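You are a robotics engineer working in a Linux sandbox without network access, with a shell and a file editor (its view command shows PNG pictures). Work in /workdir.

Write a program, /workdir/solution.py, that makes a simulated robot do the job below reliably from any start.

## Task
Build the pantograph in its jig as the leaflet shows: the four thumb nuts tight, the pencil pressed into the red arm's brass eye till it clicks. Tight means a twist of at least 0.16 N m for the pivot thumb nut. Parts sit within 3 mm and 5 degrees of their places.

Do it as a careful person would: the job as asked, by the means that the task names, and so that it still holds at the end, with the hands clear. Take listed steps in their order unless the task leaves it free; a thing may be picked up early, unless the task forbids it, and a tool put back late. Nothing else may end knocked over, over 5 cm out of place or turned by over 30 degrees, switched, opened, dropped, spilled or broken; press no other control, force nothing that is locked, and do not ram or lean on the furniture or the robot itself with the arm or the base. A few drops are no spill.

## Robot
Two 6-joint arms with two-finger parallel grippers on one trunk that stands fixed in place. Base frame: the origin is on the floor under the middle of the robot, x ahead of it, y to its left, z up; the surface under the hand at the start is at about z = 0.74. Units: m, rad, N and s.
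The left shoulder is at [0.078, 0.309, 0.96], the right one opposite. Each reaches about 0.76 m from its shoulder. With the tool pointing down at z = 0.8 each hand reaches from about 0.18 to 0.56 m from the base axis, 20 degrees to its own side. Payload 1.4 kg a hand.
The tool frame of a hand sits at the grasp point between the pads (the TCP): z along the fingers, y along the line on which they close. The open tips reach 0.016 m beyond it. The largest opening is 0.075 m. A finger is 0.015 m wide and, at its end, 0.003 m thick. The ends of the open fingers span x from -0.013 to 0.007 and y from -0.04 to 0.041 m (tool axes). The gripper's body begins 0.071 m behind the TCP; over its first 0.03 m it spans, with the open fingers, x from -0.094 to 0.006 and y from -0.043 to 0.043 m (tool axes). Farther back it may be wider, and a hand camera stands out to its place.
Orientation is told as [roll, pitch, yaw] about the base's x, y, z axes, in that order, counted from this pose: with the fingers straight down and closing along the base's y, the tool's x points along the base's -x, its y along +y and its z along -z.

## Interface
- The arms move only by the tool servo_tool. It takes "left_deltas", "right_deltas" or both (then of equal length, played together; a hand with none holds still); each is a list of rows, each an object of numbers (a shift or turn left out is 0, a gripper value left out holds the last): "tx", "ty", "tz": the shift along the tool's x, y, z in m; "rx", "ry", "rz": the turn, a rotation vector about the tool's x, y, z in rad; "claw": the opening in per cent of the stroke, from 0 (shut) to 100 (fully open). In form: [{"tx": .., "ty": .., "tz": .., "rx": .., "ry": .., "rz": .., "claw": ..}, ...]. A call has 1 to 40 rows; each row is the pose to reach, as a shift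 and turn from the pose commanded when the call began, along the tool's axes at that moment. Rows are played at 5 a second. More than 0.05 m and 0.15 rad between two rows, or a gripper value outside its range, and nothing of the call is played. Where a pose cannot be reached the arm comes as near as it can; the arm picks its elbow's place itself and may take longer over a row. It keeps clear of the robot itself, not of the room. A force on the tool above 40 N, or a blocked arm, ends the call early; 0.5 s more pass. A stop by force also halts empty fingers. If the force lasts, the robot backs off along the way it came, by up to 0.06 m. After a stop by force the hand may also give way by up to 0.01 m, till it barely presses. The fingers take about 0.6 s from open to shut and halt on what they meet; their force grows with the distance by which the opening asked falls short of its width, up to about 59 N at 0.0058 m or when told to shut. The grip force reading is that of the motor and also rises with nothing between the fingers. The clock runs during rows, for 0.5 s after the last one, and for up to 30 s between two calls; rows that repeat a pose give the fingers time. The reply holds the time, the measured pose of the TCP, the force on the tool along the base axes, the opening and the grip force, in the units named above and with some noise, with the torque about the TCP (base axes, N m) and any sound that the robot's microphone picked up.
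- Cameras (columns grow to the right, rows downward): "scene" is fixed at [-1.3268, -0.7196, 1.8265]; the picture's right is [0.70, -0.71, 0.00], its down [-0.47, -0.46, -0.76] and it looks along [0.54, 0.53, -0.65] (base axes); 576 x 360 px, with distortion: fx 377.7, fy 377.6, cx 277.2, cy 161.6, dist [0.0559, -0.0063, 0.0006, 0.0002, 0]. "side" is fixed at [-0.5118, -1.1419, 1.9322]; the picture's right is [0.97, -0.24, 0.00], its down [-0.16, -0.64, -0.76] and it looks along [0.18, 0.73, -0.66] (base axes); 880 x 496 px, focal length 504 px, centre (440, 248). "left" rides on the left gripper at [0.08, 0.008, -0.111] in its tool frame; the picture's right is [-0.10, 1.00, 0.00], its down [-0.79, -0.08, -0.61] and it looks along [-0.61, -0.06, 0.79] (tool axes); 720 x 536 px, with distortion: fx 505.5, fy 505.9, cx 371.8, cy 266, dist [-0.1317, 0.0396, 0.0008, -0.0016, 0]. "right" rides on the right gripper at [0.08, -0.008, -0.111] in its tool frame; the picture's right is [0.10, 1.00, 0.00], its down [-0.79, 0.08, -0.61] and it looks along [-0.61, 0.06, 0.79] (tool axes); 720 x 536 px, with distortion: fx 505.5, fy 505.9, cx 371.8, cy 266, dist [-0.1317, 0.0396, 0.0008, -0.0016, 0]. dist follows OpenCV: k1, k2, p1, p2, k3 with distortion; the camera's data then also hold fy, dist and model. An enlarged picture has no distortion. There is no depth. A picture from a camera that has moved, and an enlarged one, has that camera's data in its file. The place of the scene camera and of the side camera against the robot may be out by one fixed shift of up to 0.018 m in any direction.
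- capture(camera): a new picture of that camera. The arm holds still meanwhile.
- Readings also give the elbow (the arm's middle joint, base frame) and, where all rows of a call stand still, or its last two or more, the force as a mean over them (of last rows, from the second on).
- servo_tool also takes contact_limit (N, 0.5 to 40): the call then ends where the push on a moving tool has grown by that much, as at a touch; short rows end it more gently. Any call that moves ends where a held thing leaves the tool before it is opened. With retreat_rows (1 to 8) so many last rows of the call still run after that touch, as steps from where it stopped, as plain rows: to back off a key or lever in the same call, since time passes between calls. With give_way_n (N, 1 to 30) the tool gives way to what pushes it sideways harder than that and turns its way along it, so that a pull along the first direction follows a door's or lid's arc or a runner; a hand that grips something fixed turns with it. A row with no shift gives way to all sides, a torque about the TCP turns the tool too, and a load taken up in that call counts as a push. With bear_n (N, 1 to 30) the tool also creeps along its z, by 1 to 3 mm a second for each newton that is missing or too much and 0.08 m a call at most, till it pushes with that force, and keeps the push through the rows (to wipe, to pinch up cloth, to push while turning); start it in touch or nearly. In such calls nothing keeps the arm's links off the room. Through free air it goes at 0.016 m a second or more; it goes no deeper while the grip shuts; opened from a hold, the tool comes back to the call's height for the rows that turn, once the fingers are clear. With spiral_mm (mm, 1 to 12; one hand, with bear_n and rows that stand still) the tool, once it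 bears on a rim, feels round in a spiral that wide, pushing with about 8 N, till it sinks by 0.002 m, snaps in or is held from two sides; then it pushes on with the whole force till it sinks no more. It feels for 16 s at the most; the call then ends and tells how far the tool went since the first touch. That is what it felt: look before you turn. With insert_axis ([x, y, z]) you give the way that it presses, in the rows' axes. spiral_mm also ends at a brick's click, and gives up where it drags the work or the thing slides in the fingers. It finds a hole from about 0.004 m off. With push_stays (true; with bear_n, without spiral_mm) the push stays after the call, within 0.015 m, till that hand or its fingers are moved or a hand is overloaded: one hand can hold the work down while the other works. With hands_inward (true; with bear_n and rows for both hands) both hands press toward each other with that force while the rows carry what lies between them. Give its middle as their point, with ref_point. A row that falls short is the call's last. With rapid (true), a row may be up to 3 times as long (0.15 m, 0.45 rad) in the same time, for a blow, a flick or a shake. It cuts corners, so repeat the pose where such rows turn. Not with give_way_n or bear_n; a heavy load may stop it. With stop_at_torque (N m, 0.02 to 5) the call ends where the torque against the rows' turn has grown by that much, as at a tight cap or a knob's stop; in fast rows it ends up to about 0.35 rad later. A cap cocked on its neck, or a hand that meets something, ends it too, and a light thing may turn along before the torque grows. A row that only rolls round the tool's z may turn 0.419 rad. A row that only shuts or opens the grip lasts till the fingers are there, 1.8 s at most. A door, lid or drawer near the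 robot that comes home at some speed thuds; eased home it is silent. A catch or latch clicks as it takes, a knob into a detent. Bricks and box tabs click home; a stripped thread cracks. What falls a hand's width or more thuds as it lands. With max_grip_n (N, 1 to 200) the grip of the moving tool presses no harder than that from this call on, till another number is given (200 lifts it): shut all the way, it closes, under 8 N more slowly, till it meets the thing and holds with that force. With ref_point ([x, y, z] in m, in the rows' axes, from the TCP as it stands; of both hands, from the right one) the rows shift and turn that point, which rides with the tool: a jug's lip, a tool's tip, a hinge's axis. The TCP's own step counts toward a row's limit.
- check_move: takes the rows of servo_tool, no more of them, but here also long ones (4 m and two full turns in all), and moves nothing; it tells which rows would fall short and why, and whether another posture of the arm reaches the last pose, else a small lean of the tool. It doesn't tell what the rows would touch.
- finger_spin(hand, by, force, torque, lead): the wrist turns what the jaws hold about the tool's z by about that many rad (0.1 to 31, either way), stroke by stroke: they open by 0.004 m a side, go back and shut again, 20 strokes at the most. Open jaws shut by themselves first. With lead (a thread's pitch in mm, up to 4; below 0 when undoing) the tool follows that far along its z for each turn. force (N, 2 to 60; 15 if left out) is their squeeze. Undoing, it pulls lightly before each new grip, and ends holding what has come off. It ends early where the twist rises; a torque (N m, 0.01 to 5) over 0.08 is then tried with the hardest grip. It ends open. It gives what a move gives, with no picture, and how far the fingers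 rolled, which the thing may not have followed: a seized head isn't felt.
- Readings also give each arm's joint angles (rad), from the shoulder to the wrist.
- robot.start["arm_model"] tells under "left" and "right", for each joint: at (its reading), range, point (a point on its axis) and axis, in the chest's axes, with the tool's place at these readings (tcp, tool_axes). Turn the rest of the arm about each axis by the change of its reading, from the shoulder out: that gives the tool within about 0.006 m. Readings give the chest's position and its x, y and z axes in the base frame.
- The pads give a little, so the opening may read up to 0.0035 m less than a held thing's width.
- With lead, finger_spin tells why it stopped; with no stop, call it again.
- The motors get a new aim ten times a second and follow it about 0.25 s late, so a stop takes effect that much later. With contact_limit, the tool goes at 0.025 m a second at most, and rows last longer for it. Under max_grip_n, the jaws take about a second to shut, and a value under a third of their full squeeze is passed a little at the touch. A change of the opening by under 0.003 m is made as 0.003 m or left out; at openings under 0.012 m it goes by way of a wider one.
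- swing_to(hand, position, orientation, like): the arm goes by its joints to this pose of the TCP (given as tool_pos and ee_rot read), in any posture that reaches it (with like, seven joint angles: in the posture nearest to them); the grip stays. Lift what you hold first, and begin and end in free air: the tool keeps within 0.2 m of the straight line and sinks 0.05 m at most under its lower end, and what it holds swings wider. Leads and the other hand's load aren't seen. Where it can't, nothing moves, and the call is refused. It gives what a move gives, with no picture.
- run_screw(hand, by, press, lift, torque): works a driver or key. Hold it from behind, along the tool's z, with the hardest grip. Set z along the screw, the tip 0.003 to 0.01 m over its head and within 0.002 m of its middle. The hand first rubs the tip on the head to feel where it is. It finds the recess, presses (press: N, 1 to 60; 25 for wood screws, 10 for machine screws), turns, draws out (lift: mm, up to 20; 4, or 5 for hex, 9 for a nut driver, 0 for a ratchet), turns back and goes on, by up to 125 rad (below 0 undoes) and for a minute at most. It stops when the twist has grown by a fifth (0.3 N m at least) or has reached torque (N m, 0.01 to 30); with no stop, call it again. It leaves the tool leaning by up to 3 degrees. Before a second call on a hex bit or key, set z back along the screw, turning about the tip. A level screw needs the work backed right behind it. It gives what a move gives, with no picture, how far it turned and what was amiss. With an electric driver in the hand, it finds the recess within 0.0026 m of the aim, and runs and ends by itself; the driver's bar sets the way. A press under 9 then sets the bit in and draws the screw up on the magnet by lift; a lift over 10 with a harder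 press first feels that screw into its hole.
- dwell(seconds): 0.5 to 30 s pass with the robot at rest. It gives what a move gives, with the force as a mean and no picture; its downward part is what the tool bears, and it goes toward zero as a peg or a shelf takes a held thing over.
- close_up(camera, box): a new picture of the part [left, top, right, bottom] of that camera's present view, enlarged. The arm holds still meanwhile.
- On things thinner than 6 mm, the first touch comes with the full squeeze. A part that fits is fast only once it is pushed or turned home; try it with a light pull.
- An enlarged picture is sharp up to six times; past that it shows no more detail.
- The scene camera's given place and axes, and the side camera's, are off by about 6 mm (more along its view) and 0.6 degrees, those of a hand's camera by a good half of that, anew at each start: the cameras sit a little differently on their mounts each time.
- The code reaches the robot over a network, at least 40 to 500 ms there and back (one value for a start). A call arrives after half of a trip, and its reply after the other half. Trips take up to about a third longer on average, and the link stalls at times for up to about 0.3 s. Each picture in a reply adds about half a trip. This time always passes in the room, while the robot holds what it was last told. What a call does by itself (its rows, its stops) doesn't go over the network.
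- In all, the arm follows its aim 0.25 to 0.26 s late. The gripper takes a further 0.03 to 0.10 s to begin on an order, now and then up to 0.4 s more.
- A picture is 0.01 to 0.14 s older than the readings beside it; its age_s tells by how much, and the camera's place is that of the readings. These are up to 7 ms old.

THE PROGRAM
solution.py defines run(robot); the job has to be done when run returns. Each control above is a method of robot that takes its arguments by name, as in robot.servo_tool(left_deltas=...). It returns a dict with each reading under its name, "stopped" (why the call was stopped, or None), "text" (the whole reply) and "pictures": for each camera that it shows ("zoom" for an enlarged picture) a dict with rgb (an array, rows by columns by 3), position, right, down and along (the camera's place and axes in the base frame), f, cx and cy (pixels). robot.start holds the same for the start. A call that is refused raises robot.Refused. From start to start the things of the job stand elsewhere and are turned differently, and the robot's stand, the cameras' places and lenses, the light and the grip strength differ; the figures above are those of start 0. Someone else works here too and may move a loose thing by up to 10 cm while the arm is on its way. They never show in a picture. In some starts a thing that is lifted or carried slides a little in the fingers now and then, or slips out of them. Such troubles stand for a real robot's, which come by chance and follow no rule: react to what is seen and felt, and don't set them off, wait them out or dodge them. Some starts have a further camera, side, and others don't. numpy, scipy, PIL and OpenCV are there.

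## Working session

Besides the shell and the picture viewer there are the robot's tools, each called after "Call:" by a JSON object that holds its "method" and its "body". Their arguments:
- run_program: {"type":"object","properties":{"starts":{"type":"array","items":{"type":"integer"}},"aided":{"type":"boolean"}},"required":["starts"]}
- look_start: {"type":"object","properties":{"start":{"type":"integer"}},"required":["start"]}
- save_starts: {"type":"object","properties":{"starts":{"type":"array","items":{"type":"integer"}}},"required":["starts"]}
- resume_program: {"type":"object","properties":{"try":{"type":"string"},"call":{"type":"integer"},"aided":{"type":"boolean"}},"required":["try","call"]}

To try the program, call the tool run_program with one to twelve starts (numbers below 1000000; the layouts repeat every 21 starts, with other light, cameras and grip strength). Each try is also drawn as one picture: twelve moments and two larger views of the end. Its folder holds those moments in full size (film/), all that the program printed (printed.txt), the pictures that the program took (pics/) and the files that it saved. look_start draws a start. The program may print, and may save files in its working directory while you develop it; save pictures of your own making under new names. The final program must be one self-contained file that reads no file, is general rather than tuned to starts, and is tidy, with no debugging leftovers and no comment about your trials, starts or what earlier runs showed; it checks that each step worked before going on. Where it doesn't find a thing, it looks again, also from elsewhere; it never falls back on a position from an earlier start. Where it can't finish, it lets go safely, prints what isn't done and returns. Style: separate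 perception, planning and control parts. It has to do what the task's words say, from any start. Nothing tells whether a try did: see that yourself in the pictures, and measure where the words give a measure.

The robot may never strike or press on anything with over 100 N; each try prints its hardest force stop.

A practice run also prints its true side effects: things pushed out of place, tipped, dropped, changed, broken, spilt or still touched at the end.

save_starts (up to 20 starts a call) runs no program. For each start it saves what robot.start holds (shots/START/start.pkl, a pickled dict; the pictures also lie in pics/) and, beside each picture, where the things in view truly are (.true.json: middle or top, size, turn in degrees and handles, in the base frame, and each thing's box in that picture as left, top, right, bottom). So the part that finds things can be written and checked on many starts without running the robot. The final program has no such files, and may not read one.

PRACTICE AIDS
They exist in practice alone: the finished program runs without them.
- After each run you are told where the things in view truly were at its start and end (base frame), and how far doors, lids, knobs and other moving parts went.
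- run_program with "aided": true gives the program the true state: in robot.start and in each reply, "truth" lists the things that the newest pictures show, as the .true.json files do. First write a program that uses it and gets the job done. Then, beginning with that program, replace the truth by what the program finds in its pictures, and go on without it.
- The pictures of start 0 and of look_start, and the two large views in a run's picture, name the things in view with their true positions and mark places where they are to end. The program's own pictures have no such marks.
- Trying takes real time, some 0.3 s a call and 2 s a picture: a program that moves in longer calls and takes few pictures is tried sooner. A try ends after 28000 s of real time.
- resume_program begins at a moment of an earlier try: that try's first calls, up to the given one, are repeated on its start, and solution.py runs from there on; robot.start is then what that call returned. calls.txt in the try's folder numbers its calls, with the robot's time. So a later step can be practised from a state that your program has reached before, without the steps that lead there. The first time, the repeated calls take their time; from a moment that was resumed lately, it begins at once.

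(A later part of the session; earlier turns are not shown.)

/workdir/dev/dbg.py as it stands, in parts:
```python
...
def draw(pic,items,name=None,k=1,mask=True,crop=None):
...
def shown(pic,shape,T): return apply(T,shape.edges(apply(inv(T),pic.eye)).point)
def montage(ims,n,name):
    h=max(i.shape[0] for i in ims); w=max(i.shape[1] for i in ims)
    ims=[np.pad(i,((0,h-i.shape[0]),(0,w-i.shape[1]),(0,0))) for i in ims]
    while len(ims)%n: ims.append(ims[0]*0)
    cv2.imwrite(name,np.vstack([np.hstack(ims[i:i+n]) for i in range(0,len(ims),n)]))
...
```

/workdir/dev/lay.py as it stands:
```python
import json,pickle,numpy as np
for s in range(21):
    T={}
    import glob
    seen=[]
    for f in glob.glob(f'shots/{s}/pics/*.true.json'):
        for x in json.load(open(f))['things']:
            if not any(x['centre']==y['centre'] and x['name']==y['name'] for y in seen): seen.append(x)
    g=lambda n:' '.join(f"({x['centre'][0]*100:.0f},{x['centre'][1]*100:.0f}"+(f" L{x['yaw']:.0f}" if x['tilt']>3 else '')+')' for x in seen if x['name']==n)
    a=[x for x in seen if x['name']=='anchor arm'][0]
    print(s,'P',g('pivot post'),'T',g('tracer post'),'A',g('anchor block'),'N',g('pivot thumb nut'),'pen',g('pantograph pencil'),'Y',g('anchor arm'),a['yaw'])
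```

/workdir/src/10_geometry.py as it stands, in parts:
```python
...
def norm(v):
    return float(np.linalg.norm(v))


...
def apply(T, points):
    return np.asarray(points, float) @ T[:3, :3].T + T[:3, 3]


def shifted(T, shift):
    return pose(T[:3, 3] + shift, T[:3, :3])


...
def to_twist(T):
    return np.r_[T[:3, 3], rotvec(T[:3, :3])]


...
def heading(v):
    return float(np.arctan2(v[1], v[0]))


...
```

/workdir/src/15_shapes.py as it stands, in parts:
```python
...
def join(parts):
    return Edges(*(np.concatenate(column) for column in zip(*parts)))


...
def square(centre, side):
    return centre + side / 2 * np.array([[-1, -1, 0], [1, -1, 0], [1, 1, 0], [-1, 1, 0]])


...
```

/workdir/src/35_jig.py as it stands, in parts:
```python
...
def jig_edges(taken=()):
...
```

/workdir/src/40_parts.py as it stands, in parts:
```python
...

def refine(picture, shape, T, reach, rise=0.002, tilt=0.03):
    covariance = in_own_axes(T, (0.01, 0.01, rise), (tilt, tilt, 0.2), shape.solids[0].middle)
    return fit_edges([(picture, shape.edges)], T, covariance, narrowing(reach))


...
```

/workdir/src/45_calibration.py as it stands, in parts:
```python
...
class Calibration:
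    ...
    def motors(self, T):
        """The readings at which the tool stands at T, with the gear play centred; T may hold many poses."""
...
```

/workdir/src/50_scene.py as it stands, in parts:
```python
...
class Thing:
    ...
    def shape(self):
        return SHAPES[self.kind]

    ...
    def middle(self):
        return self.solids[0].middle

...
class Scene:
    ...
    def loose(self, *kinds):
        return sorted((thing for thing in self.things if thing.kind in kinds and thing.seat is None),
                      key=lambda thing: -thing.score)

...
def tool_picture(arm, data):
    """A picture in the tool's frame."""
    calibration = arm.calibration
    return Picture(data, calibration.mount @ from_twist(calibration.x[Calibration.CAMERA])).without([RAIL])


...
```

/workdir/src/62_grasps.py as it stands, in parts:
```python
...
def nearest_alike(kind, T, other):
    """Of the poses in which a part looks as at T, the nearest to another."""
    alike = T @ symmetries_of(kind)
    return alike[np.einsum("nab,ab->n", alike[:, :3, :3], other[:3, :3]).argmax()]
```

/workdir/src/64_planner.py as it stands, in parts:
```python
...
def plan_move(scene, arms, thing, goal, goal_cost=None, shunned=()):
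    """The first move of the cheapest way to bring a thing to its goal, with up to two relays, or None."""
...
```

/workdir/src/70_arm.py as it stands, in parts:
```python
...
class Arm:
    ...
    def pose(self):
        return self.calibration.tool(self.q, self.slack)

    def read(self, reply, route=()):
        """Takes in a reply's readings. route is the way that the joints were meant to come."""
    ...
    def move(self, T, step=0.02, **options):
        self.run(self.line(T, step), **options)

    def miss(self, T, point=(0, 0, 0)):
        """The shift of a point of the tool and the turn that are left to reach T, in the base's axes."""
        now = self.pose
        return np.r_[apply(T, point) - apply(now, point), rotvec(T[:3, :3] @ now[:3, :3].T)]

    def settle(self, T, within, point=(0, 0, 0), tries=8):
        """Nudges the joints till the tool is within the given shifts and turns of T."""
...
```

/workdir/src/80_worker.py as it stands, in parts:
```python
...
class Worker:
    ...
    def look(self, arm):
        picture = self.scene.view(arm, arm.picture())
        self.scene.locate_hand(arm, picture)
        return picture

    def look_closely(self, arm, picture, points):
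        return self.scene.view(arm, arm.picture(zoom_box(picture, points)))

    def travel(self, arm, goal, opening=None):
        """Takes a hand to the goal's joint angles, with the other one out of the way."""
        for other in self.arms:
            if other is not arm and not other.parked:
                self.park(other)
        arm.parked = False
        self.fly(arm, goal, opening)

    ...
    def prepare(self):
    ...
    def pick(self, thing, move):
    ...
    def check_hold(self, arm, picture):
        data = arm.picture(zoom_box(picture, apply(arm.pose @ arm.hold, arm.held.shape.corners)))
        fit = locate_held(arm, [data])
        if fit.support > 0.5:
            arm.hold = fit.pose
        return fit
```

```bash
cd /workdir; python dev/lay.py; python -c "
import json
d=json.load(open('shots/0/pics/000_side.true.json'))
for x in d['things'][:8]: print(x)
"; cat solution.py | head -30
```

```text
0 P (66,-38) (45,-11 L30) (62,2) T (40,-34 L-14) A (29,-43) N (62,-25) (61,-31) (32,-31) (27,-16) pen (38,-45) Y (43,28) 168.0
1 P (66,-7) (40,-28) (64,-43) T (33,-35 L130) A (62,-21) N (37,-33) (30,-42) (51,-21) (73,-31) pen (46,-43) Y (41,33) 166.0
2 P (76,-7) (65,-7) (59,-12) T (42,-20 L96) A (40,-28) N (34,5) (68,-26) (35,-16) (34,-4) pen (49,-32) Y (47,42) 156.0
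3 P (41,-38) (72,-29) (38,-33 L-22) T (44,-25 L122) A (33,14) N (43,-19) (42,-28) (35,-25) (62,-37) pen (48,-35) Y (44,36) 180.0
4 P (72,-39) (58,-26) (45,-27) T (75,-22 L-165) A (81,-27) N (74,-44) (45,-48) (49,-33) (37,-6) pen (43,-41) Y (56,26) 179.0
5 P (28,-41) (40,-29) (42,-33) T (54,-24 L91) A (35,-32) N (29,-33) (27,-7) (44,-47) (66,-29) pen (52,-47) Y (55,26) -166.0
6 P (70,-7) (74,-4 L62) (42,-25) T (63,-21 L74) A (74,-34) N (59,-38) (40,-43) (39,-19) (37,-31) pen (52,-40) Y (56,30) 180.0
7 P (36,-39) (36,-30) (68,-27) T (69,-36 L-59) A (49,-45) N (30,-37) (31,-28) (61,-44) (40,-28) pen (42,-45) Y (39,28) 167.0
8 P (39,-13) (44,-24) (75,10) T (48,-27 L35) A (38,-1) N (71,-11) (75,-30) (40,-20) pen (60,-31) Y (47,42) 156.0
9 P (61,-38) (41,-36) (60,-27) T (63,-10 L140) A (68,-41) N (36,-33) (54,-27) (50,-45) (30,-29) pen (35,-42) Y (56,25) 176.0
10 P (78,-37) (52,-22) (42,-37) T (70,4 L-76) A (34,-30) N (67,-15) (37,-38) (34,-14) (35,-25) pen (42,-28) Y (52,32) -165.0
11 P (64,-31) (55,-30) (61,-35) T (40,-41 L107) A (38,-34) N (65,-11) (31,-42) (66,-46) (45,-31) pen (41,-52) Y (46,21) -165.0
12 P (77,-31) (38,-32) (48,-48) T (45,-42 L22) A (33,-4) N (74,-24) (33,-36) (36,-27) (36,-45) pen (43,-48) Y (47,27) 169.0
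13 P (30,21) (32,-3) (44,-2) T (62,13 L130) A (29,3) N (27,-5) (37,-3) (50,-1) (64,-4) pen (40,-10) Y (49,49) 180.0
14 P (57,-17 L-6) (65,-6) (47,-30) T (45,-21 L-156) A (65,-35) N (40,-31) (32,-18) (46,-18) (44,-36) pen (57,-37) Y (46,37) 155.0
15 P (59,-32) (52,-12) (43,-22) T (51,-16 L-19) A (38,2) N (62,-12) (39,-14) (38,-32) (47,-16) pen (50,-26) Y (49,42) -158.0
16 P (70,-23) (37,-28) (45,-20) T (49,-33 L33) A (33,3) N (43,-35) (35,-37) (36,-23) (56,-34) pen (44,-28) Y (55,40) -151.0
17 P (68,1) (63,38 L-85) (41,-10) T (29,10 L172) A (32,4) N (41,3) (45,8) (63,18) (52,-13) pen (33,-4) Y (39,63) -170.0
18 P (66,-33) (41,-20 L-7) (69,7) T (60,-18 L158) A (34,-3) N (38,-21) (42,-28) (50,-36) (47,-25) pen (56,-36) Y (50,38) 173.0
19 P (48,-29 L143) (38,-41) (44,-32) T (44,-27 L-165) A (76,-30) N (36,-29) (35,-16) (35,-37) (46,-29) pen (45,-41) Y (40,29) 156.0
20 P (57,-44) (66,-36) (36,-41) T (31,-31 L-28) A (64,-22) N (52,-41) (46,-28) (54,-20) (32,-9) pen (46,-40) Y (50,30) 180.0
{'name': 'pivot post', 'centre': [0.655, -0.379, 0.767], 'size': [0.018, 0.018, 0.054], 'yaw': -139.0, 'tilt': 0, 'foot_top_z': [0.74, 0.793], 'box': [741, 305, 752, 318]}
{'name': 'tracer post', 'centre': [0.404, -0.336, 0.749], 'size': [0.018, 0.018, 0.054], 'yaw': -14.0, 'tilt': 90, 'foot_top_z': [0.74, 0.758], 'box': [656, 315, 675, 325]}
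{'name': 'pivot post', 'centre': [0.451, -0.109, 0.779], 'size': [0.018, 0.018, 0.054], 'yaw': 30.0, 'tilt': 6, 'foot_top_z': [0.751, 0.807], 'box': [637, 256, 645, 268]}
{'name': 'pivot post', 'centre': [0.617, 0.023, 0.767], 'size': [0.018, 0.018, 0.054], 'yaw': -125.0, 'tilt': 0, 'foot_top_z': [0.74, 0.793], 'box': [658, 228, 665, 239]}
{'name': 'anchor block', 'centre': [0.289, -0.43, 0.763], 'size': [0.032, 0.032, 0.046], 'yaw': -24.0, 'tilt': 0, 'foot_top_z': [0.74, 0.786], 'box': [642, 343, 657, 359]}
{'name': 'anchor arm', 'centre': [0.43, 0.278, 0.759], 'size': [0.304, 0.018, 0.006], 'yaw': 168.0, 'tilt': 0, 'foot_top_z': [0.756, 0.762], 'box': [544, 200, 581, 205]}
{'name': 'link arm', 'centre': [0.439, 0.318, 0.759], 'size': [0.164, 0.018, 0.006], 'yaw': 168.0, 'tilt': 0, 'foot_top_z': [0.756, 0.762], 'box': [560, 195, 579, 199]}
{'name': 'pencil arm', 'centre': [0.447, 0.357, 0.759], 'size': [0.304, 0.018, 0.006], 'yaw': 168.0, 'tilt': 0, 'foot_top_z': [0.756, 0.762], 'box': [541, 189, 580, 193]}
import numpy as np, cv2, json, pickle, os, time
from scipy.spatial.transform import Rotation as Rot
R0=np.diag([-1.,1,-1])
def rpy2R(r): return Rot.from_euler('xyz',r).as_matrix()@R0
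def R2rpy(R): return Rot.from_matrix(R@R0).as_euler('xyz')
def rv(R): return Rot.from_matrix(R).as_rotvec()
def ex(v): return Rot.from_rotvec(v).as_matrix()
def tool(yaw,lean=0,roll=0):
    return ex([0,0,yaw])@ex([0,-lean,0])@ex([roll,0,0])@R0
LOG=[]
class Hand:
    def __init__(s,robot,name):
        s.r=robot; s.n=name; s.take(robot.start); s.cp,s.cR=s.p.copy(),s.R.copy()
    def take(s,r):
        s.last=r
        s.p=np.array(r[s.n+'_tool_pos']); s.R=rpy2R(r[s.n+'_ee_rot']); s.q=np.array(r[s.n+'_joint angles'])
        s.f=np.array(r[s.n+'_contact_force']); s.open=r[s.n+'_opening']
    def go(s,p,R,claw=None,step=0.03,astep=0.1,hold=2,**kw):
        p=np.array(p,float)
        d=s.cR.T@(p-s.cp); w=rv(s.cR.T@R)
        n=max(1,int(np.ceil(max(np.linalg.norm(d)/step,np.linalg.norm(w)/astep))))
        rows=[]
        for i in list(range(1,n+1))+[n]*hold:
            t=i/n; row=dict(zip(('tx','ty','tz','rx','ry','rz'),map(float,np.r_[d*t,w*t])))
            if claw is not None: row['claw']=claw
            rows.append(row)
        r=s.r.servo_tool(**{s.n+'_deltas':rows},**kw)
        s.cp,s.cR=p,R; s.take(r)
        LOG.append(dict(kind='go',hand=s.n,cp=p,cR=R,r={k:v for k,v in r.items() if k!='pictures'}))
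        if r['stopped']: print('STOP',r['stopped'])
```

View /workdir/start0/pics/000_side.png

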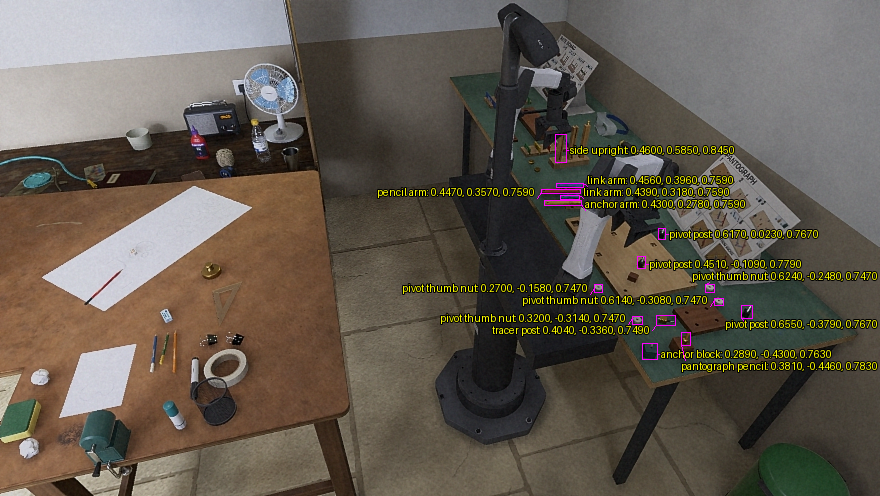

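```bash
cd /workdir; ls runs/010_start2 runs/009_start2 | head -40; head -8 runs/009_start2/calls.txt; tail -3 runs/009_start2/calls.txt; python - <<'E'
import pickle,glob
print(glob.glob('runs/009_start2/*.pkl'))
for f in glob.glob('runs/010_start2/*.pkl')[:1]:
    L=pickle.load(open(f,'rb'))
    print(type(L),len(L)); 
    x=L[3]
    print({k:(v if k!='r' else {a:b for a,b in v.items()}) for k,v in x.items()})
E
```

```text
runs/009_start2:
calls.txt
film
film.png
log.pkl
pics
printed.txt
solution.py

runs/010_start2:
calls.txt
film
film.png
log.pkl
pics
printed.txt
solution.py
1 1.4 s swing_to
2 2.6 s servo_tool
3 3.8 s servo_tool
4 5.0 s servo_tool
5 6.2 s servo_tool
6 7.5 s servo_tool
7 8.6 s servo_tool
8 9.8 s servo_tool
55 116.4 s servo_tool
56 124.8 s servo_tool
57 133.3 s servo_tool
['runs/009_start2/log.pkl']
<class 'list'> 118
{'kind': 'play', 'hand': 'right', 'tag': ('rep', array([0.26021101, 0.44792531, 1.57067368, 0.9728691 , 1.5812844 ,
       0.06389445]), array([-1, -1,  1,  1,  1,  1])), 'Q': array([[0.26337749, 0.48326663, 1.56931615, 0.9611901 , 1.56599138,
        0.0471796 ],
       [0.28021101, 0.48392531, 1.53967368, 0.9458691 , 1.5572844 ,
        0.03789445],
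       [0.28021101, 0.48392531, 1.53967368, 0.9458691 , 1.5572844 ,
        0.03789445],
       [0.26021101, 0.44792531, 1.57067368, 0.9728691 , 1.5812844 ,
        0.06389445],
       [0.25541101, 0.43352531, 1.58207368, 0.9818691 , 1.5884844 ,
        0.07229445],
       [0.25221101, 0.42392531, 1.58967368, 0.9878691 , 1.5932844 ,
        0.07789445],
       [0.25221101, 0.42392531, 1.58967368, 0.9878691 , 1.5932844 ,
        0.07789445]]), 'q0': array([0.25341253, 0.46641343, 1.57974392, 0.96595267, 1.58678928,
       0.06794258]), 'c0': array([0.24654398, 0.48260796, 1.59895862, 0.9765111 , 1.57469836,
       0.05646474]), 'q': array([0.26227947, 0.44651132, 1.58524168, 0.96549906, 1.58467145,
       0.06579333]), 'dt': 2.200000000000001, 'r': {'stopped': None, 'text': "clock: 10.3\nleft_tool_pos: [0.3213, 0.2289, 0.9962]\nleft_ee_rot: [-0.011, 0.002, -0.005]\nleft_contact_force: [0.6, -0.3, -0.2]\nleft_ft_torque: [0.03, 0.01, 0.01]\nleft_opening: 0.075\nleft_finger_force: 0.0\nleft_joint angles: [0.223, 0.159, 0.0, 1.59, 1.393, 1.56, 0.218]\nleft_elbow: [0.12, 0.2859, 1.2209]\nright_tool_pos: [0.4183, -0.2032, 0.8988]\nright_ee_rot: [-0.004, -0.145, 0.196]\nright_contact_force: [3.5, 2.4, 0.1]\nright_ft_torque: [0.02, -0.04, 0.01]\nright_opening: 0.075\nright_finger_force: 0.0\nright_joint angles: [0.262, 0.447, 0.0, 1.585, 0.965, 1.585, 0.066]\nright_elbow: [0.189, -0.2651, 1.1981]\nright joints allow a turn about the tool's z of: [1.92, -2.094]\nchest position: [-0.0001, 0.0002, 0.9601]\nchest axes: [[1.0, 0.0, 0.0], [0.0, 1.0, 0.0], [0.0, 0.0, 1.0]]", 'clock': 10.3, 'left_tool_pos': [0.3213, 0.2289, 0.9962], 'left_ee_rot': [-0.011, 0.002, -0.005], 'left_contact_force': [0.6, -0.3, -0.2], 'left_ft_torque': [0.03, 0.01, 0.01], 'left_opening': 0.075, 'left_finger_force':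 0.0, 'left_joint angles': [0.223, 0.159, 0.0, 1.59, 1.393, 1.56, 0.218], 'left_elbow': [0.12, 0.2859, 1.2209], 'right_tool_pos': [0.4183, -0.2032, 0.8988], 'right_ee_rot': [-0.004, -0.145, 0.196], 'right_contact_force': [3.5, 2.4, 0.1], 'right_ft_torque': [0.02, -0.04, 0.01], 'right_opening': 0.075, 'right_finger_force': 0.0, 'right_joint angles': [0.262, 0.447, 0.0, 1.585, 0.965, 1.585, 0.066], 'right_elbow': [0.189, -0.2651, 1.1981], "right joints allow a turn about the tool's z of": [1.92, -2.094], 'chest position': [-0.0001, 0.0002, 0.9601], 'chest axes': [[1.0, 0.0, 0.0], [0.0, 1.0, 0.0], [0.0, 0.0, 1.0]]}}
```

```bash
cd /workdir; cat > dev/build.py <<'E'
import glob
parts=[open(f).read().strip('\n') for f in sorted(glob.glob('/workdir/src/*.py'))]
open('/workdir/dev/panto.py','w').write('\n\n\n'.join(parts)+'\n')
E
cat > dev/h.py <<'E'
import sys; sys.path.insert(0,'/workdir/dev')
sys.dont_write_bytecode=True
import panto
from panto import *
import traceback
exec(open('/workdir/dev/dbg.py').read())
class Spy:
    def __init__(s,robot,n=0):
        s.r=robot; s.n=n; s.start=robot.start; s.Refused=robot.Refused; s.log=[]; s.clock=0; s.truth=robot.start.get('truth')
    def __getattr__(s,name):
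        if name.startswith('__'): raise AttributeError(name)
        f=getattr(s.r,name)
        def call(**kw):
            r=f(**kw); s.n+=1
            s.clock=r.get('clock',s.clock); s.truth=r.get('truth',s.truth)
            s.log.append((s.n,name,kw,{k:v for k,v in r.items() if k!='pictures'}))
            return r
        return call
def checkpoint(w,label):
    spy=w.arms[0].robot
    for a in w.arms: a.robot=None
    pickle.dump((spy.n,w),open(f'ck_{label}.pkl','wb'))
    for a in w.arms: a.robot=spy
    print(f'[ck {label} call {spy.n} t={spy.clock:.0f}]')
def restore(robot,path):
    n,w=pickle.load(open(path,'rb'))
    spy=Spy(robot,n)
    for a in w.arms: a.robot=spy
    return spy,w
def savelog(spy): pickle.dump(spy.log,open('log.pkl','wb'))
def mm(v): return np.round(np.array(v)*1000,1)
def describe(T):
    return f'{mm(T[:3,3])} yaw {np.degrees(heading(T[:3,0])):.0f} tilt {np.degrees(np.arccos(np.clip(T[2,2],-1,1))):.1f}'
def tooldesc(T):
    return f'{mm(T[:3,3])} lean {np.degrees(np.arccos(np.clip(-T[2,2],-1,1))):.0f} yaw {np.degrees(heading(T[:3,1]))-90:.0f}'
E
cat > solution.py <<'E'
exec(open('/workdir/dev/h.py').read())
def run(robot):
    spy=Spy(robot); w=Worker(spy)
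    try:
        t0=time.process_time()
        w.prepare()
        print('cpu',time.process_time()-t0)
        checkpoint(w,'prep')
        print({k:[round(t.score,2) for t in w.scene.loose(k)] for k in STOCK})
    except Exception:
        traceback.print_exc(file=sys.stdout)
    savelog(spy)
E
python dev/build.py
```

```text
(no output)
```

Call:
{"method": "run_program", "body": {"starts": [1,3]}}

```text
start 1: the program ran to its end; ended at 56 s after 29 calls; force stops 0; side effects: none; picture: runs/011_start1/film.png
truly, at the start (base frame, m): pivot post middle [0.662, -0.073, 0.767], turned -110.0 degrees; tracer post middle [0.331, -0.348, 0.749], turned 130.0 degrees; pivot post middle [0.404, -0.282, 0.767], turned -15.0 degrees; pivot post middle [0.644, -0.43, 0.767], turned -164.0 degrees; anchor block middle [0.619, -0.208, 0.763], turned -94.0 degrees; anchor arm middle [0.414, 0.329, 0.759], turned 166.0 degrees; link arm middle [0.424, 0.368, 0.759], turned 166.0 degrees; pencil arm middle [0.433, 0.407, 0.759], turned 166.0 degrees; link arm middle [0.442, 0.446, 0.759], turned 166.0 degrees; pivot thumb nut middle [0.371, -0.326, 0.747], turned 71.0 degrees; pivot thumb nut middle [0.301, -0.415, 0.747], turned -74.0 degrees; pivot thumb nut middle [0.51, -0.214, 0.747], turned 128.0 degrees; pivot thumb nut middle [0.734, -0.313, 0.747], turned -58.0 degrees; pantograph pencil middle [0.457, -0.427, 0.783], turned -82.0 degrees; arm rest middle [0.428, 0.388, 0.748], turned -104.0 degrees; post holder middle [0.515, -0.305, 0.749], turned -90.0 degrees
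truly, at the end (base frame, m): pivot post middle [0.662, -0.073, 0.767], turned -110.0 degrees; tracer post middle [0.331, -0.348, 0.749], turned 130.0 degrees; pivot post middle [0.404, -0.282, 0.767], turned -15.0 degrees; pivot post middle [0.644, -0.43, 0.767], turned -164.0 degrees; anchor block middle [0.619, -0.208, 0.763], turned -94.0 degrees; anchor arm middle [0.414, 0.329, 0.759], turned 166.0 degrees; link arm middle [0.424, 0.368, 0.759], turned 166.0 degrees; pencil arm middle [0.433, 0.407, 0.759], turned 166.0 degrees; link arm middle [0.442, 0.446, 0.759], turned 166.0 degrees; pivot thumb nut middle [0.371, -0.326, 0.747], turned 71.0 degrees; pivot thumb nut middle [0.301, -0.415, 0.747], turned -74.0 degrees; pivot thumb nut middle [0.51, -0.214, 0.747], turned 128.0 degrees; pivot thumb nut middle [0.734, -0.313, 0.747], turned -58.0 degrees; pantograph pencil middle [0.457, -0.427, 0.783], turned -82.0 degrees; pencil stand middle [0.457, -0.427, 0.762], turned -82.0 degrees; arm rest middle [0.428, 0.388, 0.748], turned -104.0 degrees
cpu 9.857662371
[ck prep call 29 t=56]
{'pivot post': [np.float64(0.73), np.float64(0.73), np.float64(0.69), np.float64(0.38)], 'tracer post': [np.float64(0.63), np.float64(0.35)], 'anchor block': [np.float64(0.82)], 'anchor arm': [np.float64(0.71)], 'link arm': [0.81], 'pencil arm': [], 'thumb nut': [np.float64(0.81), np.float64(0.75), np.float64(0.75)], 'pencil in stand': [np.float64(0.76)], 'post holder': []}

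start 3: the program ran to its end; ended at 65 s after 29 calls; force stops 0; side effects: none; picture: runs/011_start3/film.png
truly, at the start (base frame, m): pivot post middle [0.413, -0.383, 0.767], turned -116.0 degrees; tracer post middle [0.436, -0.251, 0.749], turned 122.0 degrees; pivot post middle [0.717, -0.293, 0.767], turned -14.0 degrees; pivot post middle [0.378, -0.332, 0.749], turned -22.0 degrees; anchor block middle [0.326, 0.138, 0.763], turned -138.0 degrees; anchor arm middle [0.443, 0.357, 0.759], turned 180.0 degrees; link arm middle [0.443, 0.397, 0.759], turned 180.0 degrees; pencil arm middle [0.443, 0.437, 0.759], turned 180.0 degrees; link arm middle [0.443, 0.477, 0.759], turned 180.0 degrees; pivot thumb nut middle [0.427, -0.186, 0.747], turned 175.0 degrees; pivot thumb nut middle [0.418, -0.281, 0.747], turned -162.0 degrees; pivot thumb nut middle [0.346, -0.253, 0.747], turned 37.0 degrees; pivot thumb nut middle [0.622, -0.369, 0.747], turned 67.0 degrees; pantograph pencil middle [0.485, -0.351, 0.783], turned -104.0 degrees; arm rest middle [0.443, 0.417, 0.748], turned -90.0 degrees; brass thumb nut middle [0.405, 0.66, 0.747], turned -90.0 degrees
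truly, at the end (base frame, m): pivot post middle [0.413, -0.383, 0.767], turned -116.0 degrees; tracer post middle [0.436, -0.251, 0.749], turned 122.0 degrees; pivot post middle [0.717, -0.293, 0.767], turned -14.0 degrees; pivot post middle [0.378, -0.332, 0.749], turned -22.0 degrees; anchor block middle [0.326, 0.138, 0.763], turned -138.0 degrees; anchor arm middle [0.443, 0.357, 0.759], turned 180.0 degrees; link arm middle [0.443, 0.397, 0.759], turned 180.0 degrees; pencil arm middle [0.443, 0.437, 0.759], turned 180.0 degrees; link arm middle [0.443, 0.477, 0.759], turned 180.0 degrees; pivot thumb nut middle [0.427, -0.186, 0.747], turned 175.0 degrees; pivot thumb nut middle [0.418, -0.281, 0.747], turned -162.0 degrees; pivot thumb nut middle [0.346, -0.253, 0.747], turned 37.0 degrees; pivot thumb nut middle [0.622, -0.369, 0.747], turned 67.0 degrees; pantograph pencil middle [0.485, -0.351, 0.783], turned -104.0 degrees; arm rest middle [0.443, 0.417, 0.748], turned -90.0 degrees; pencil stand middle [0.485, -0.351, 0.762], turned -104.0 degrees
cpu 9.842953560000002
[ck prep call 29 t=64]
{'pivot post': [np.float64(0.74), np.float64(0.71), np.float64(0.5)], 'tracer post': [np.float64(0.35), np.float64(0.33)], 'anchor block': [np.float64(0.65)], 'anchor arm': [np.float64(0.68)], 'link arm': [0.91, 0.65], 'pencil arm': [], 'thumb nut': [np.float64(0.86), np.float64(0.74), np.float64(0.74), np.float64(0.66)], 'pencil in stand': [np.float64(0.75)], 'post holder': []}
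```

```bash
cd /workdir; ls runs/011_start1/pics | grep png | tr '\n' ' '; cat rot.py; python rot.py m1.png 4 runs/011_start1/pics/*_right.png runs/011_start1/pics/*_left.png; python -c "
import cv2; i=cv2.imread('m1.png'); print(i.shape); cv2.imwrite('m1.png',cv2.resize(i,None,fx=.62,fy=.62,interpolation=cv2.INTER_AREA))"
```

```text
000_left.png 000_right.png 000_scene.png 000_side.png 005_right.png 007_right.png 010_right.png 012_right.png 015_right.png 017_right.png 020_right.png 024_left.png 027_left.png 029_left.png 032_left.png 034_left.png 037_left.png import sys,cv2,numpy as np
out=sys.argv[1]; n=int(sys.argv[2])
ims=[cv2.imread(f)[::-1,::-1].copy() for f in sys.argv[3:]]
ims=[cv2.resize(i,(720,540)) if i.shape[:2]!=(536,720) else np.pad(i,((0,4),(0,0),(0,0))) for i in ims]
for i,f in zip(ims,sys.argv[3:]): cv2.putText(i,f.split('/')[-1][:-4],(5,20),0,0.6,(255,0,255),2)
while len(ims)%n: ims.append(ims[0]*0)
cv2.imwrite(out,np.vstack([np.hstack(ims[i:i+n]) for i in range(0,len(ims),n)]))
(2160, 2880, 3)
```

View /workdir/m1.png

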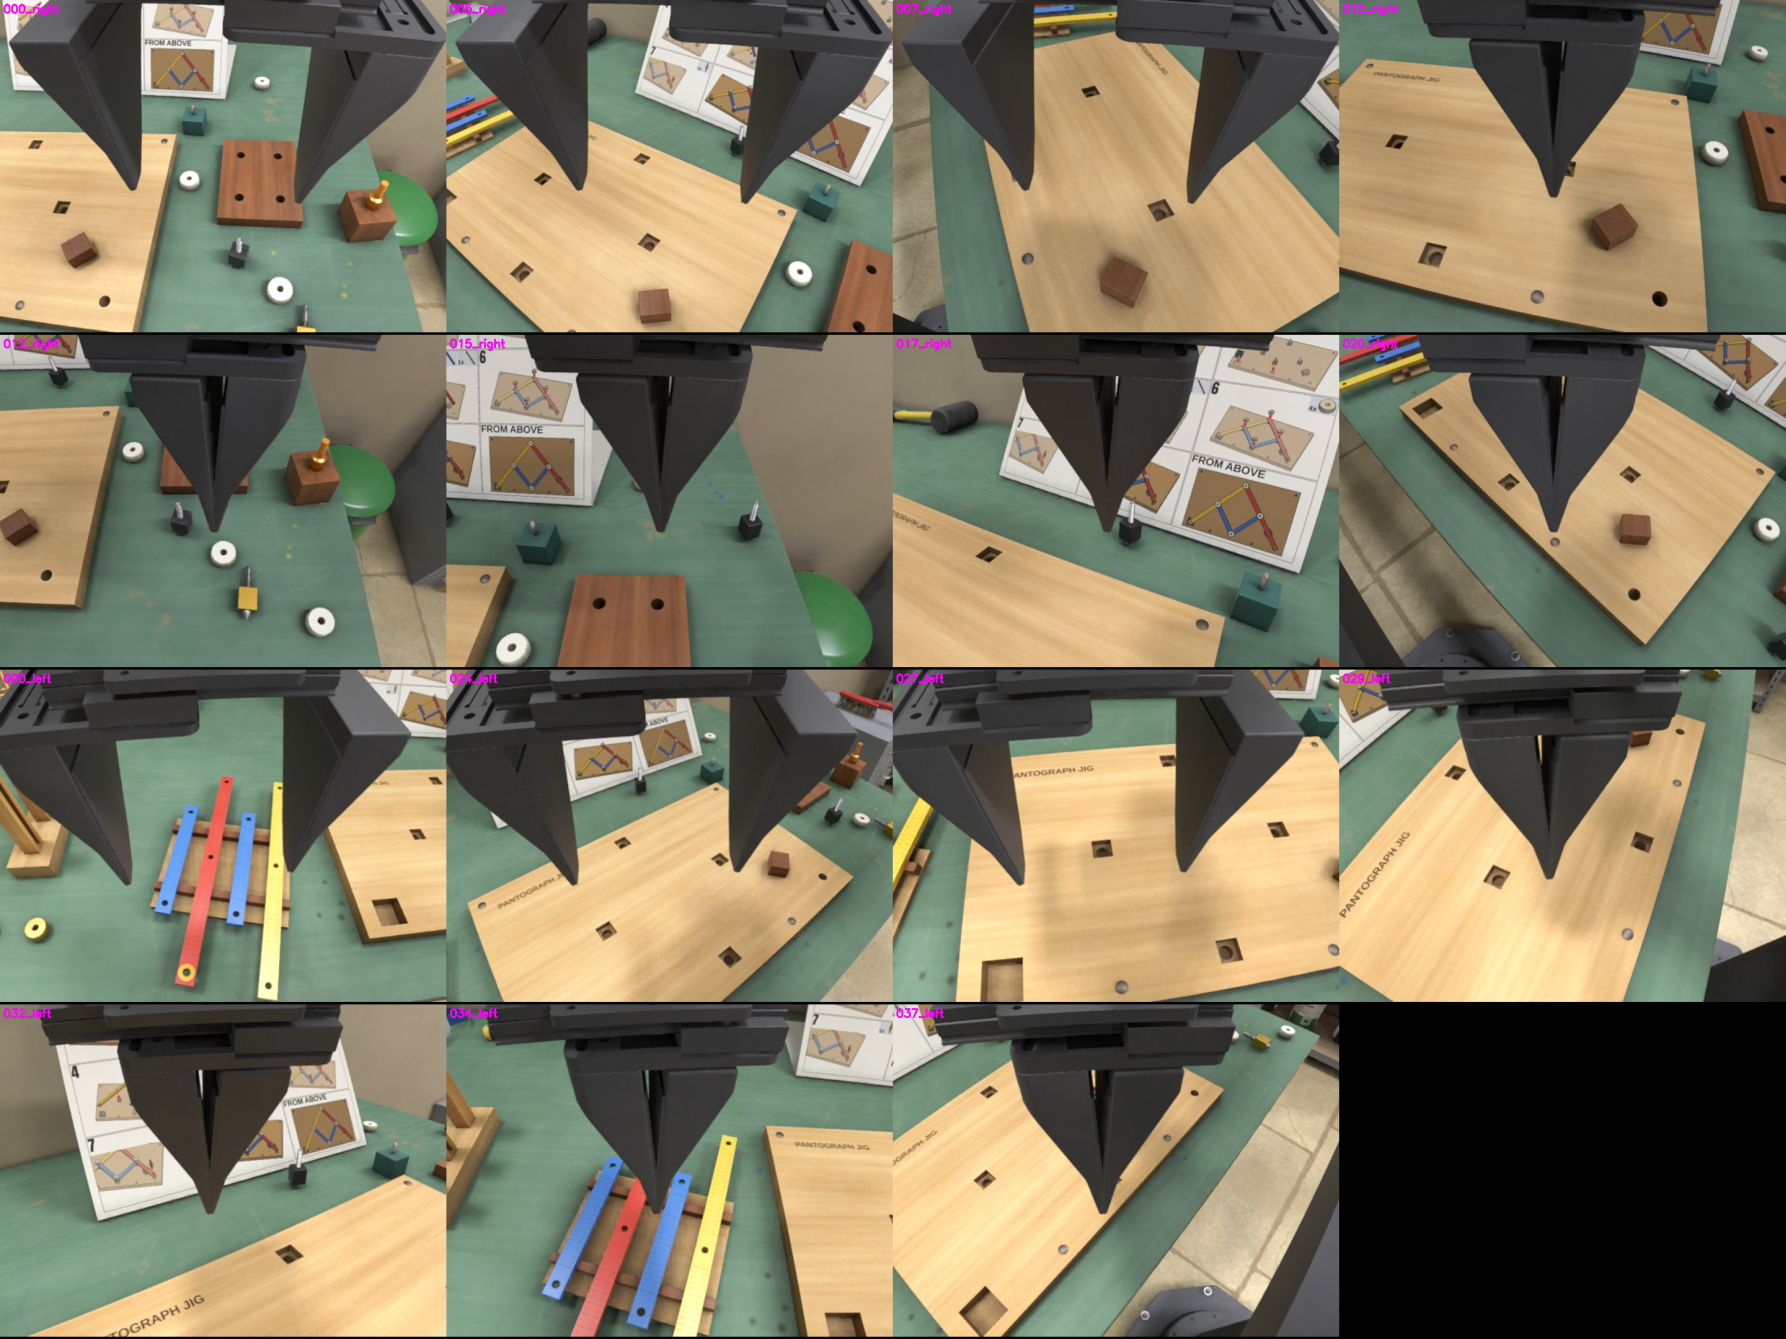

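```bash
cd /workdir; cat > dev/p1.py <<'E'
exec(open('/workdir/dev/h.py').read())
n,w=pickle.load(open(sys.argv[1],'rb'))
S=w.scene
print(describe(S.jig))
for t in S.things: print(t.kind,round(t.score,2),describe(t.pose), mm(apply(inv(S.jig),apply(t.pose,t.shape.middle))))
def seat(name): return S.jig@pose(SEAT[name]-Z*JIG_THICKNESS)
for kind,s in(('pivot post','right'),('tracer post','tracer'),('anchor block','anchor')):
    for t in S.loose(kind)[:3]:
        t0=time.time(); m=plan_move(S,w.arms,t,seat(s))
        print(kind,mm(t.middle), m and (round(m.cost,1),m.arm.name,m.final,m.grasp.width,tooldesc(t.pose@m.grasp.tool),'->',tooldesc(m.goal@m.grasp.tool)),round(time.time()-t0,1))
E
python dev/p1.py runs/011_start1/ck_prep.pkl
```

```text
[338.4  16.4 758. ] yaw 1 tilt 0.0
pencil in stand 0.76 [ 461.5 -439.9  738.1] yaw 9 tilt 0.7 [ 117.8 -458.1   19.1]
tracer post 0.63 [ 305.2 -359.5  746. ] yaw 129 tilt 91.4 [ -11.  -377.5  -12.6]
pivot post 0.73 [ 405.7 -294.5  735.6] yaw 77 tilt 1.0 [  62.9 -311.5    4.6]
thumb nut 0.81 [ 302.9 -428.7  739.1] yaw -2 tilt 0.9 [ -41.1 -444.5  -11.9]
thumb nut 0.75 [ 371.2 -338.7  739.4] yaw -2 tilt 0.3 [  28.4 -355.4  -11.6]
thumb nut 0.75 [ 508.3 -226.1  739.6] yaw 0 tilt 0.1 [ 166.8 -244.6  -11.4]
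anchor block 0.82 [ 620.4 -218.4  735.7] yaw 85 tilt 1.4 [ 278.6 -237.9    0.7]
pivot post 0.73 [ 650.  -440.3  734.1] yaw 16 tilt 1.2 [ 306.  -460.     3.1]
tracer post 0.35 [836.  650.1 750.7] yaw 114 tilt 93.7 [515.6 602.5  -9.1]
pivot post 0.69 [659.8 -83.  736.6] yaw 64 tilt 0.2 [ 320.2 -103.3    5.6]
pivot post 0.38 [ 694.3 -481.4  740.1] yaw 68 tilt 0.8 [ 349.3 -502.4    9.1]
anchor arm 0.71 [404.  316.7 757.9] yaw 167 tilt 0.5 [ 69.3 299.5   2.9]
link arm 0.81 [416.7 355.1 751.6] yaw 167 tilt 0.2 [ 82.5 337.7  -3.4]
pivot post [ 650.1 -439.9  753.1] (np.float64(3.4), 'right', np.True_, 0.006, '[ 645.7 -438.2  784.8] lean 35 yaw -14', '->', '[444.5 -76.4 790.7] lean 35 yaw 61') 0.2
pivot post [ 405.4 -294.4  754.6] (np.float64(2.1), 'right', np.True_, 0.018, '[ 402.2 -293.5  770.4] lean 11 yaw -13', '->', '[443.8 -72.3 774.9] lean 10 yaw 1') 0.2
pivot post [659.8 -83.  755.6] (np.float64(3.9), 'right', np.True_, 0.006, '[655.1 -84.6 786.7] lean 46 yaw 19', '->', '[443.2 -76.  790.1] lean 46 yaw 46') 0.1
tracer post [ 324.1 -360.7  745.6] None 1.7
tracer post [843.3 632.6 749.4] None 1.6
anchor block [ 620.1 -218.2  750.7] (np.float64(3.0), 'right', np.True_, 0.032, '[ 615.1 -217.5  771.3] lean 36 yaw -5', '->', '[336.3 191.7 775.7] lean 35 yaw -269') 0.1
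```

```bash
cd /workdir; sed -i 's/def refine(picture, shape, T, reach, rise=0.002, tilt=0.03):/def refine(picture, shape, T, reach, rise=0.0004, tilt=0.03):/' src/40_parts.py; python dev/build.py
cat >> dev/h.py <<'E'
def seat_pose(S,name): return S.jig@pose(SEAT[name]-Z*JIG_THICKNESS)
def near_truth(spy,kind,p):
    ts=[t for t in (spy.truth or []) if kind in t['name']]
    return min(ts,key=lambda t:norm(np.array(t['centre'])-p)) if ts else None
def tr(spy,kind,p):
    t=near_truth(spy,kind,p)
    return t and (t['centre'],t['yaw'],t['tilt'],t['foot_top_z'])
E
cat > solution.py <<'E'
exec(open('/workdir/dev/h.py').read())
def run(robot):
    spy,w=restore(robot,'/workdir/runs/011_start1/ck_prep.pkl'); S=w.scene
    try:
        for t in S.things:
            if t.kind not in BARS: t.pose=shifted(t.pose,Z*(TABLE-apply(t.pose,t.shape.corners)[:,2].min()))
        t=min(S.loose('pivot post'),key=lambda t:t.middle[0])
        m=plan_move(S,w.arms,t,seat_pose(S,'right')); arm=m.arm
        print('before',describe(t.pose))
        w.pick(t,m)
        print('seen',describe(t.pose),'open',arm.opening,arm.squeeze)
        print('hold',mm(to_twist(arm.hold@m.grasp.tool)))
        p=w.look(arm)
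        fit=w.check_hold(arm,p)
        print('held fit',fit.support,fit.count,mm(to_twist(arm.hold@m.grasp.tool)))
        tp=tool_picture(arm,arm.last_picture)
        ims=[draw(tp,[(shown(tp,t.shape,arm.hold),(0,0,255))])]
        goal=shifted(m.goal,Z*0.032)
        w.travel(arm,arm.calibration.motors(shifted(goal,Z*0.01)@inv(arm.hold)))
        p=w.look(arm)
        arm.move(goal@inv(arm.hold)); 
        print(arm.settle(goal@inv(arm.hold),GRASP_WITHIN*.5,arm.hold[:3,3]), mm(arm.miss(goal@inv(arm.hold),arm.hold[:3,3])))
        p=w.look(arm)
        print(arm.calibration.last_fix.support,mm(arm.miss(goal@inv(arm.hold),arm.hold[:3,3])))
        ims.append(draw(p,[(apply(S.jig,jig_edges().point),(0,0,255))]))
        z=w.look_closely(arm,p,np.vstack([apply(S.jig,square(SEAT['right'],0.025)),apply(goal,t.shape.corners)]))
        ims.append(draw(z,[(apply(S.jig,jig_edges().point),(0,0,255)),(shown(z,t.shape,t.pose),(0,255,0))]))
        montage(ims,3,'dbg.png')
        print(tr(spy,'pivot post',t.middle))
        checkpoint(w,'hover')
    except Exception:
        traceback.print_exc(file=sys.stdout)
    savelog(spy)
E
```

```text
(no output)
```

Call:
{"method": "resume_program", "body": {"try": "runs/011_start1", "call": 29, "aided": true}}

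```text
start 1: the program ran to its end; ended at 80 s after 23 calls; force stops 0; side effects: pg post1 is still touched; picture: runs/012_start1/film.png
truly, at the start (base frame, m): pivot post middle [0.662, -0.073, 0.767], turned -110.0 degrees; tracer post middle [0.331, -0.348, 0.749], turned 130.0 degrees; pivot post middle [0.404, -0.282, 0.767], turned -15.0 degrees; pivot post middle [0.644, -0.43, 0.767], turned -164.0 degrees; anchor block middle [0.619, -0.208, 0.763], turned -94.0 degrees; anchor arm middle [0.414, 0.329, 0.759], turned 166.0 degrees; link arm middle [0.424, 0.368, 0.759], turned 166.0 degrees; pencil arm middle [0.433, 0.407, 0.759], turned 166.0 degrees; link arm middle [0.442, 0.446, 0.759], turned 166.0 degrees; pivot thumb nut middle [0.371, -0.326, 0.747], turned 71.0 degrees; pivot thumb nut middle [0.301, -0.415, 0.747], turned -74.0 degrees; pivot thumb nut middle [0.51, -0.214, 0.747], turned 128.0 degrees; pivot thumb nut middle [0.734, -0.313, 0.747], turned -58.0 degrees; pantograph pencil middle [0.457, -0.427, 0.783], turned -82.0 degrees; arm rest middle [0.428, 0.388, 0.748], turned -104.0 degrees; post holder middle [0.515, -0.305, 0.749], turned -90.0 degrees
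truly, at the end (base frame, m): pivot post middle [0.662, -0.073, 0.767], turned -110.0 degrees; tracer post middle [0.331, -0.348, 0.749], turned 130.0 degrees; pivot post middle [0.449, -0.062, 0.804], turned 1.0 degrees; pivot post middle [0.644, -0.43, 0.767], turned -164.0 degrees; anchor block middle [0.619, -0.208, 0.763], turned -94.0 degrees; anchor arm middle [0.414, 0.329, 0.759], turned 166.0 degrees; link arm middle [0.424, 0.368, 0.759], turned 166.0 degrees; pencil arm middle [0.433, 0.407, 0.759], turned 166.0 degrees; link arm middle [0.442, 0.446, 0.759], turned 166.0 degrees; pivot thumb nut middle [0.371, -0.326, 0.747], turned 71.0 degrees; pivot thumb nut middle [0.301, -0.415, 0.747], turned -74.0 degrees; pivot thumb nut middle [0.51, -0.214, 0.747], turned 128.0 degrees; pivot thumb nut middle [0.734, -0.313, 0.747], turned -58.0 degrees; pantograph pencil middle [0.457, -0.427, 0.783], turned -82.0 degrees; post holder middle [0.515, -0.305, 0.749], turned -90.0 degrees; side upright middle [0.46, 0.635, 0.845], turned -90.0 degrees
before [ 405.7 -294.5  740. ] yaw 77 tilt 1.0
seen [ 406.2 -294.9  735.8] yaw 75 tilt 1.7 open 0.0171 51.3
hold [-0.3  0.   0.6  0.  -0.4  0. ]
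held fit 0.6075949367088608 79 [-2.   0.4  1.1  3.5 48.5  6.2]
False [-0.7 -0.2 -0.7 -3.2 -2.9 -5.7]
0.9897959183673469 [-1.5  1.6 -0.6 -3.  -3.1 -4.6]
([0.449, -0.062, 0.804], 1.0, 1, [0.777, 0.831])
[ck hover call 52 t=80]
```

View /workdir/runs/012_start1/dbg.png

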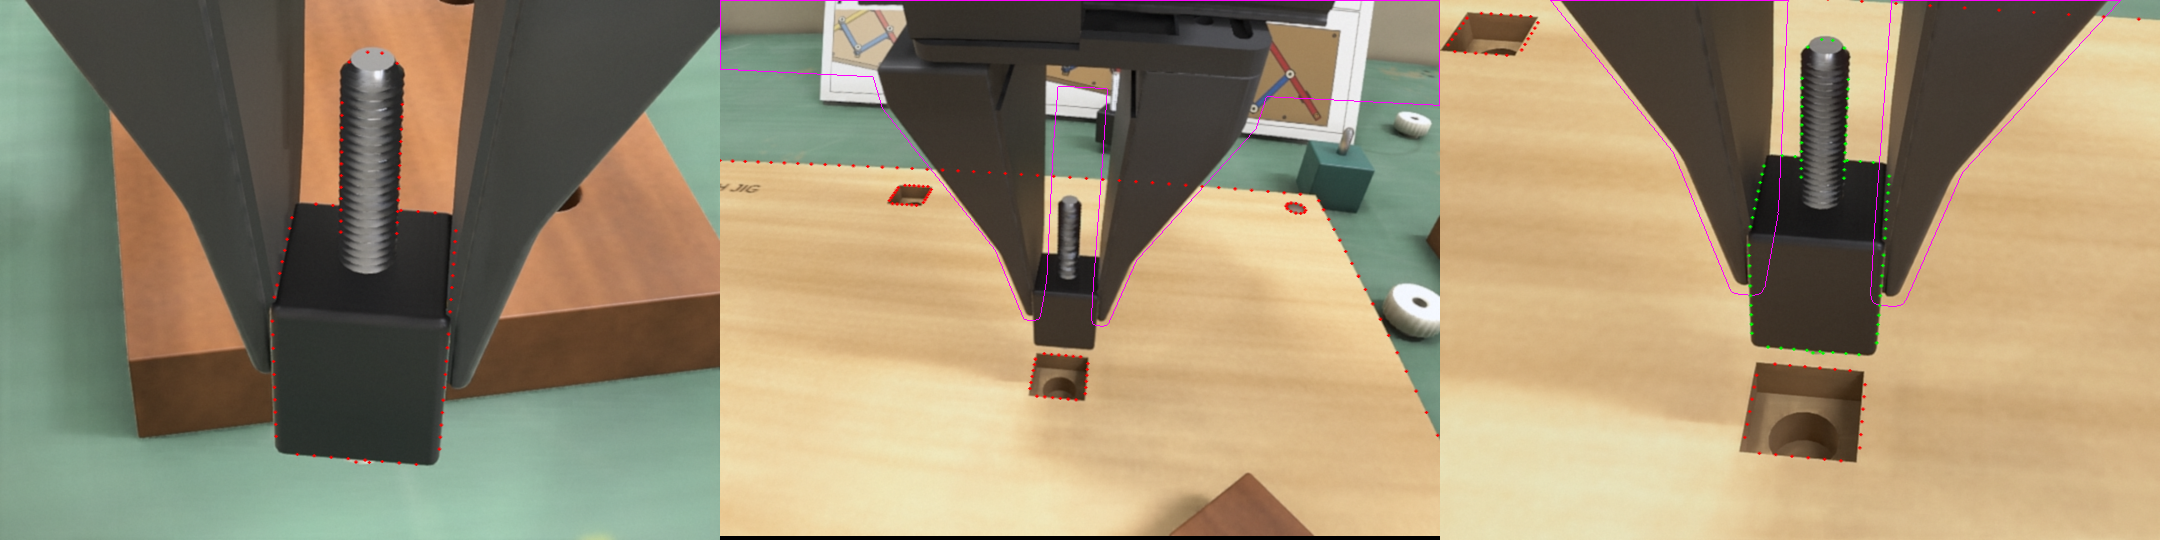

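```bash
cd /workdir; cat > solution.py <<'E'
exec(open('/workdir/dev/h.py').read())
def run(robot):
    spy,w=restore(robot,'/workdir/runs/012_start1/ck_hover.pkl'); S=w.scene
    try:
        arm=w.arms[0]; t=arm.held; foot=arm.hold[:3,3]
        seat=nearest_alike(t.kind,seat_pose(S,'right'),t.pose)
        def rep(tag,look=True):
            p=w.look(arm) if look else None
            T=arm.pose@arm.hold
            print(tag,'rel',mm(to_twist(inv(seat)@T)),'F',arm.force,tr(spy,'pivot post',t.middle) if look else '')
            return p
        side=shifted(seat,np.array([0,0.04,0.032]))
        arm.move(side@inv(arm.hold)); rep('side')
        for k in (0.018,0.014):
            arm.move(shifted(seat,np.array([0,0.04,k]))@inv(arm.hold),0.004,push=(-Z*3,foot)); p=rep('touch')
        z=w.look_closely(arm,p,apply(t.pose,t.shape.corners)); ims=[draw(z,[(shown(z,t.shape,t.pose),(0,255,0))])]
        arm.move(side@inv(arm.hold))
        up=shifted(seat,Z*0.016)@inv(arm.hold)
        arm.move(shifted(up,Z*0.01)); arm.move(up,0.004); p=rep('over')
        print(arm.settle(up,np.r_[.4,.4,2,10,10,8]/1000,foot)); p=rep('over')
        z=w.look_closely(arm,p,apply(t.pose,t.shape.corners)); ims+=[draw(z,[(apply(S.jig,jig_edges().point),(0,0,255)),(shown(z,t.shape,t.pose),(0,255,0))])]
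        arm.move(seat@inv(arm.hold),0.003,push=(-Z*3,foot)); p=rep('down')
        z=w.look_closely(arm,p,apply(t.pose,t.shape.corners)); ims+=[draw(z,[(apply(S.jig,jig_edges().point),(0,0,255)),(shown(z,t.shape,t.pose),(0,255,0))])]
        montage(ims,3,'dbg.png')
    except Exception:
        traceback.print_exc(file=sys.stdout)
    savelog(spy)
E
```

```text
(no output)
```

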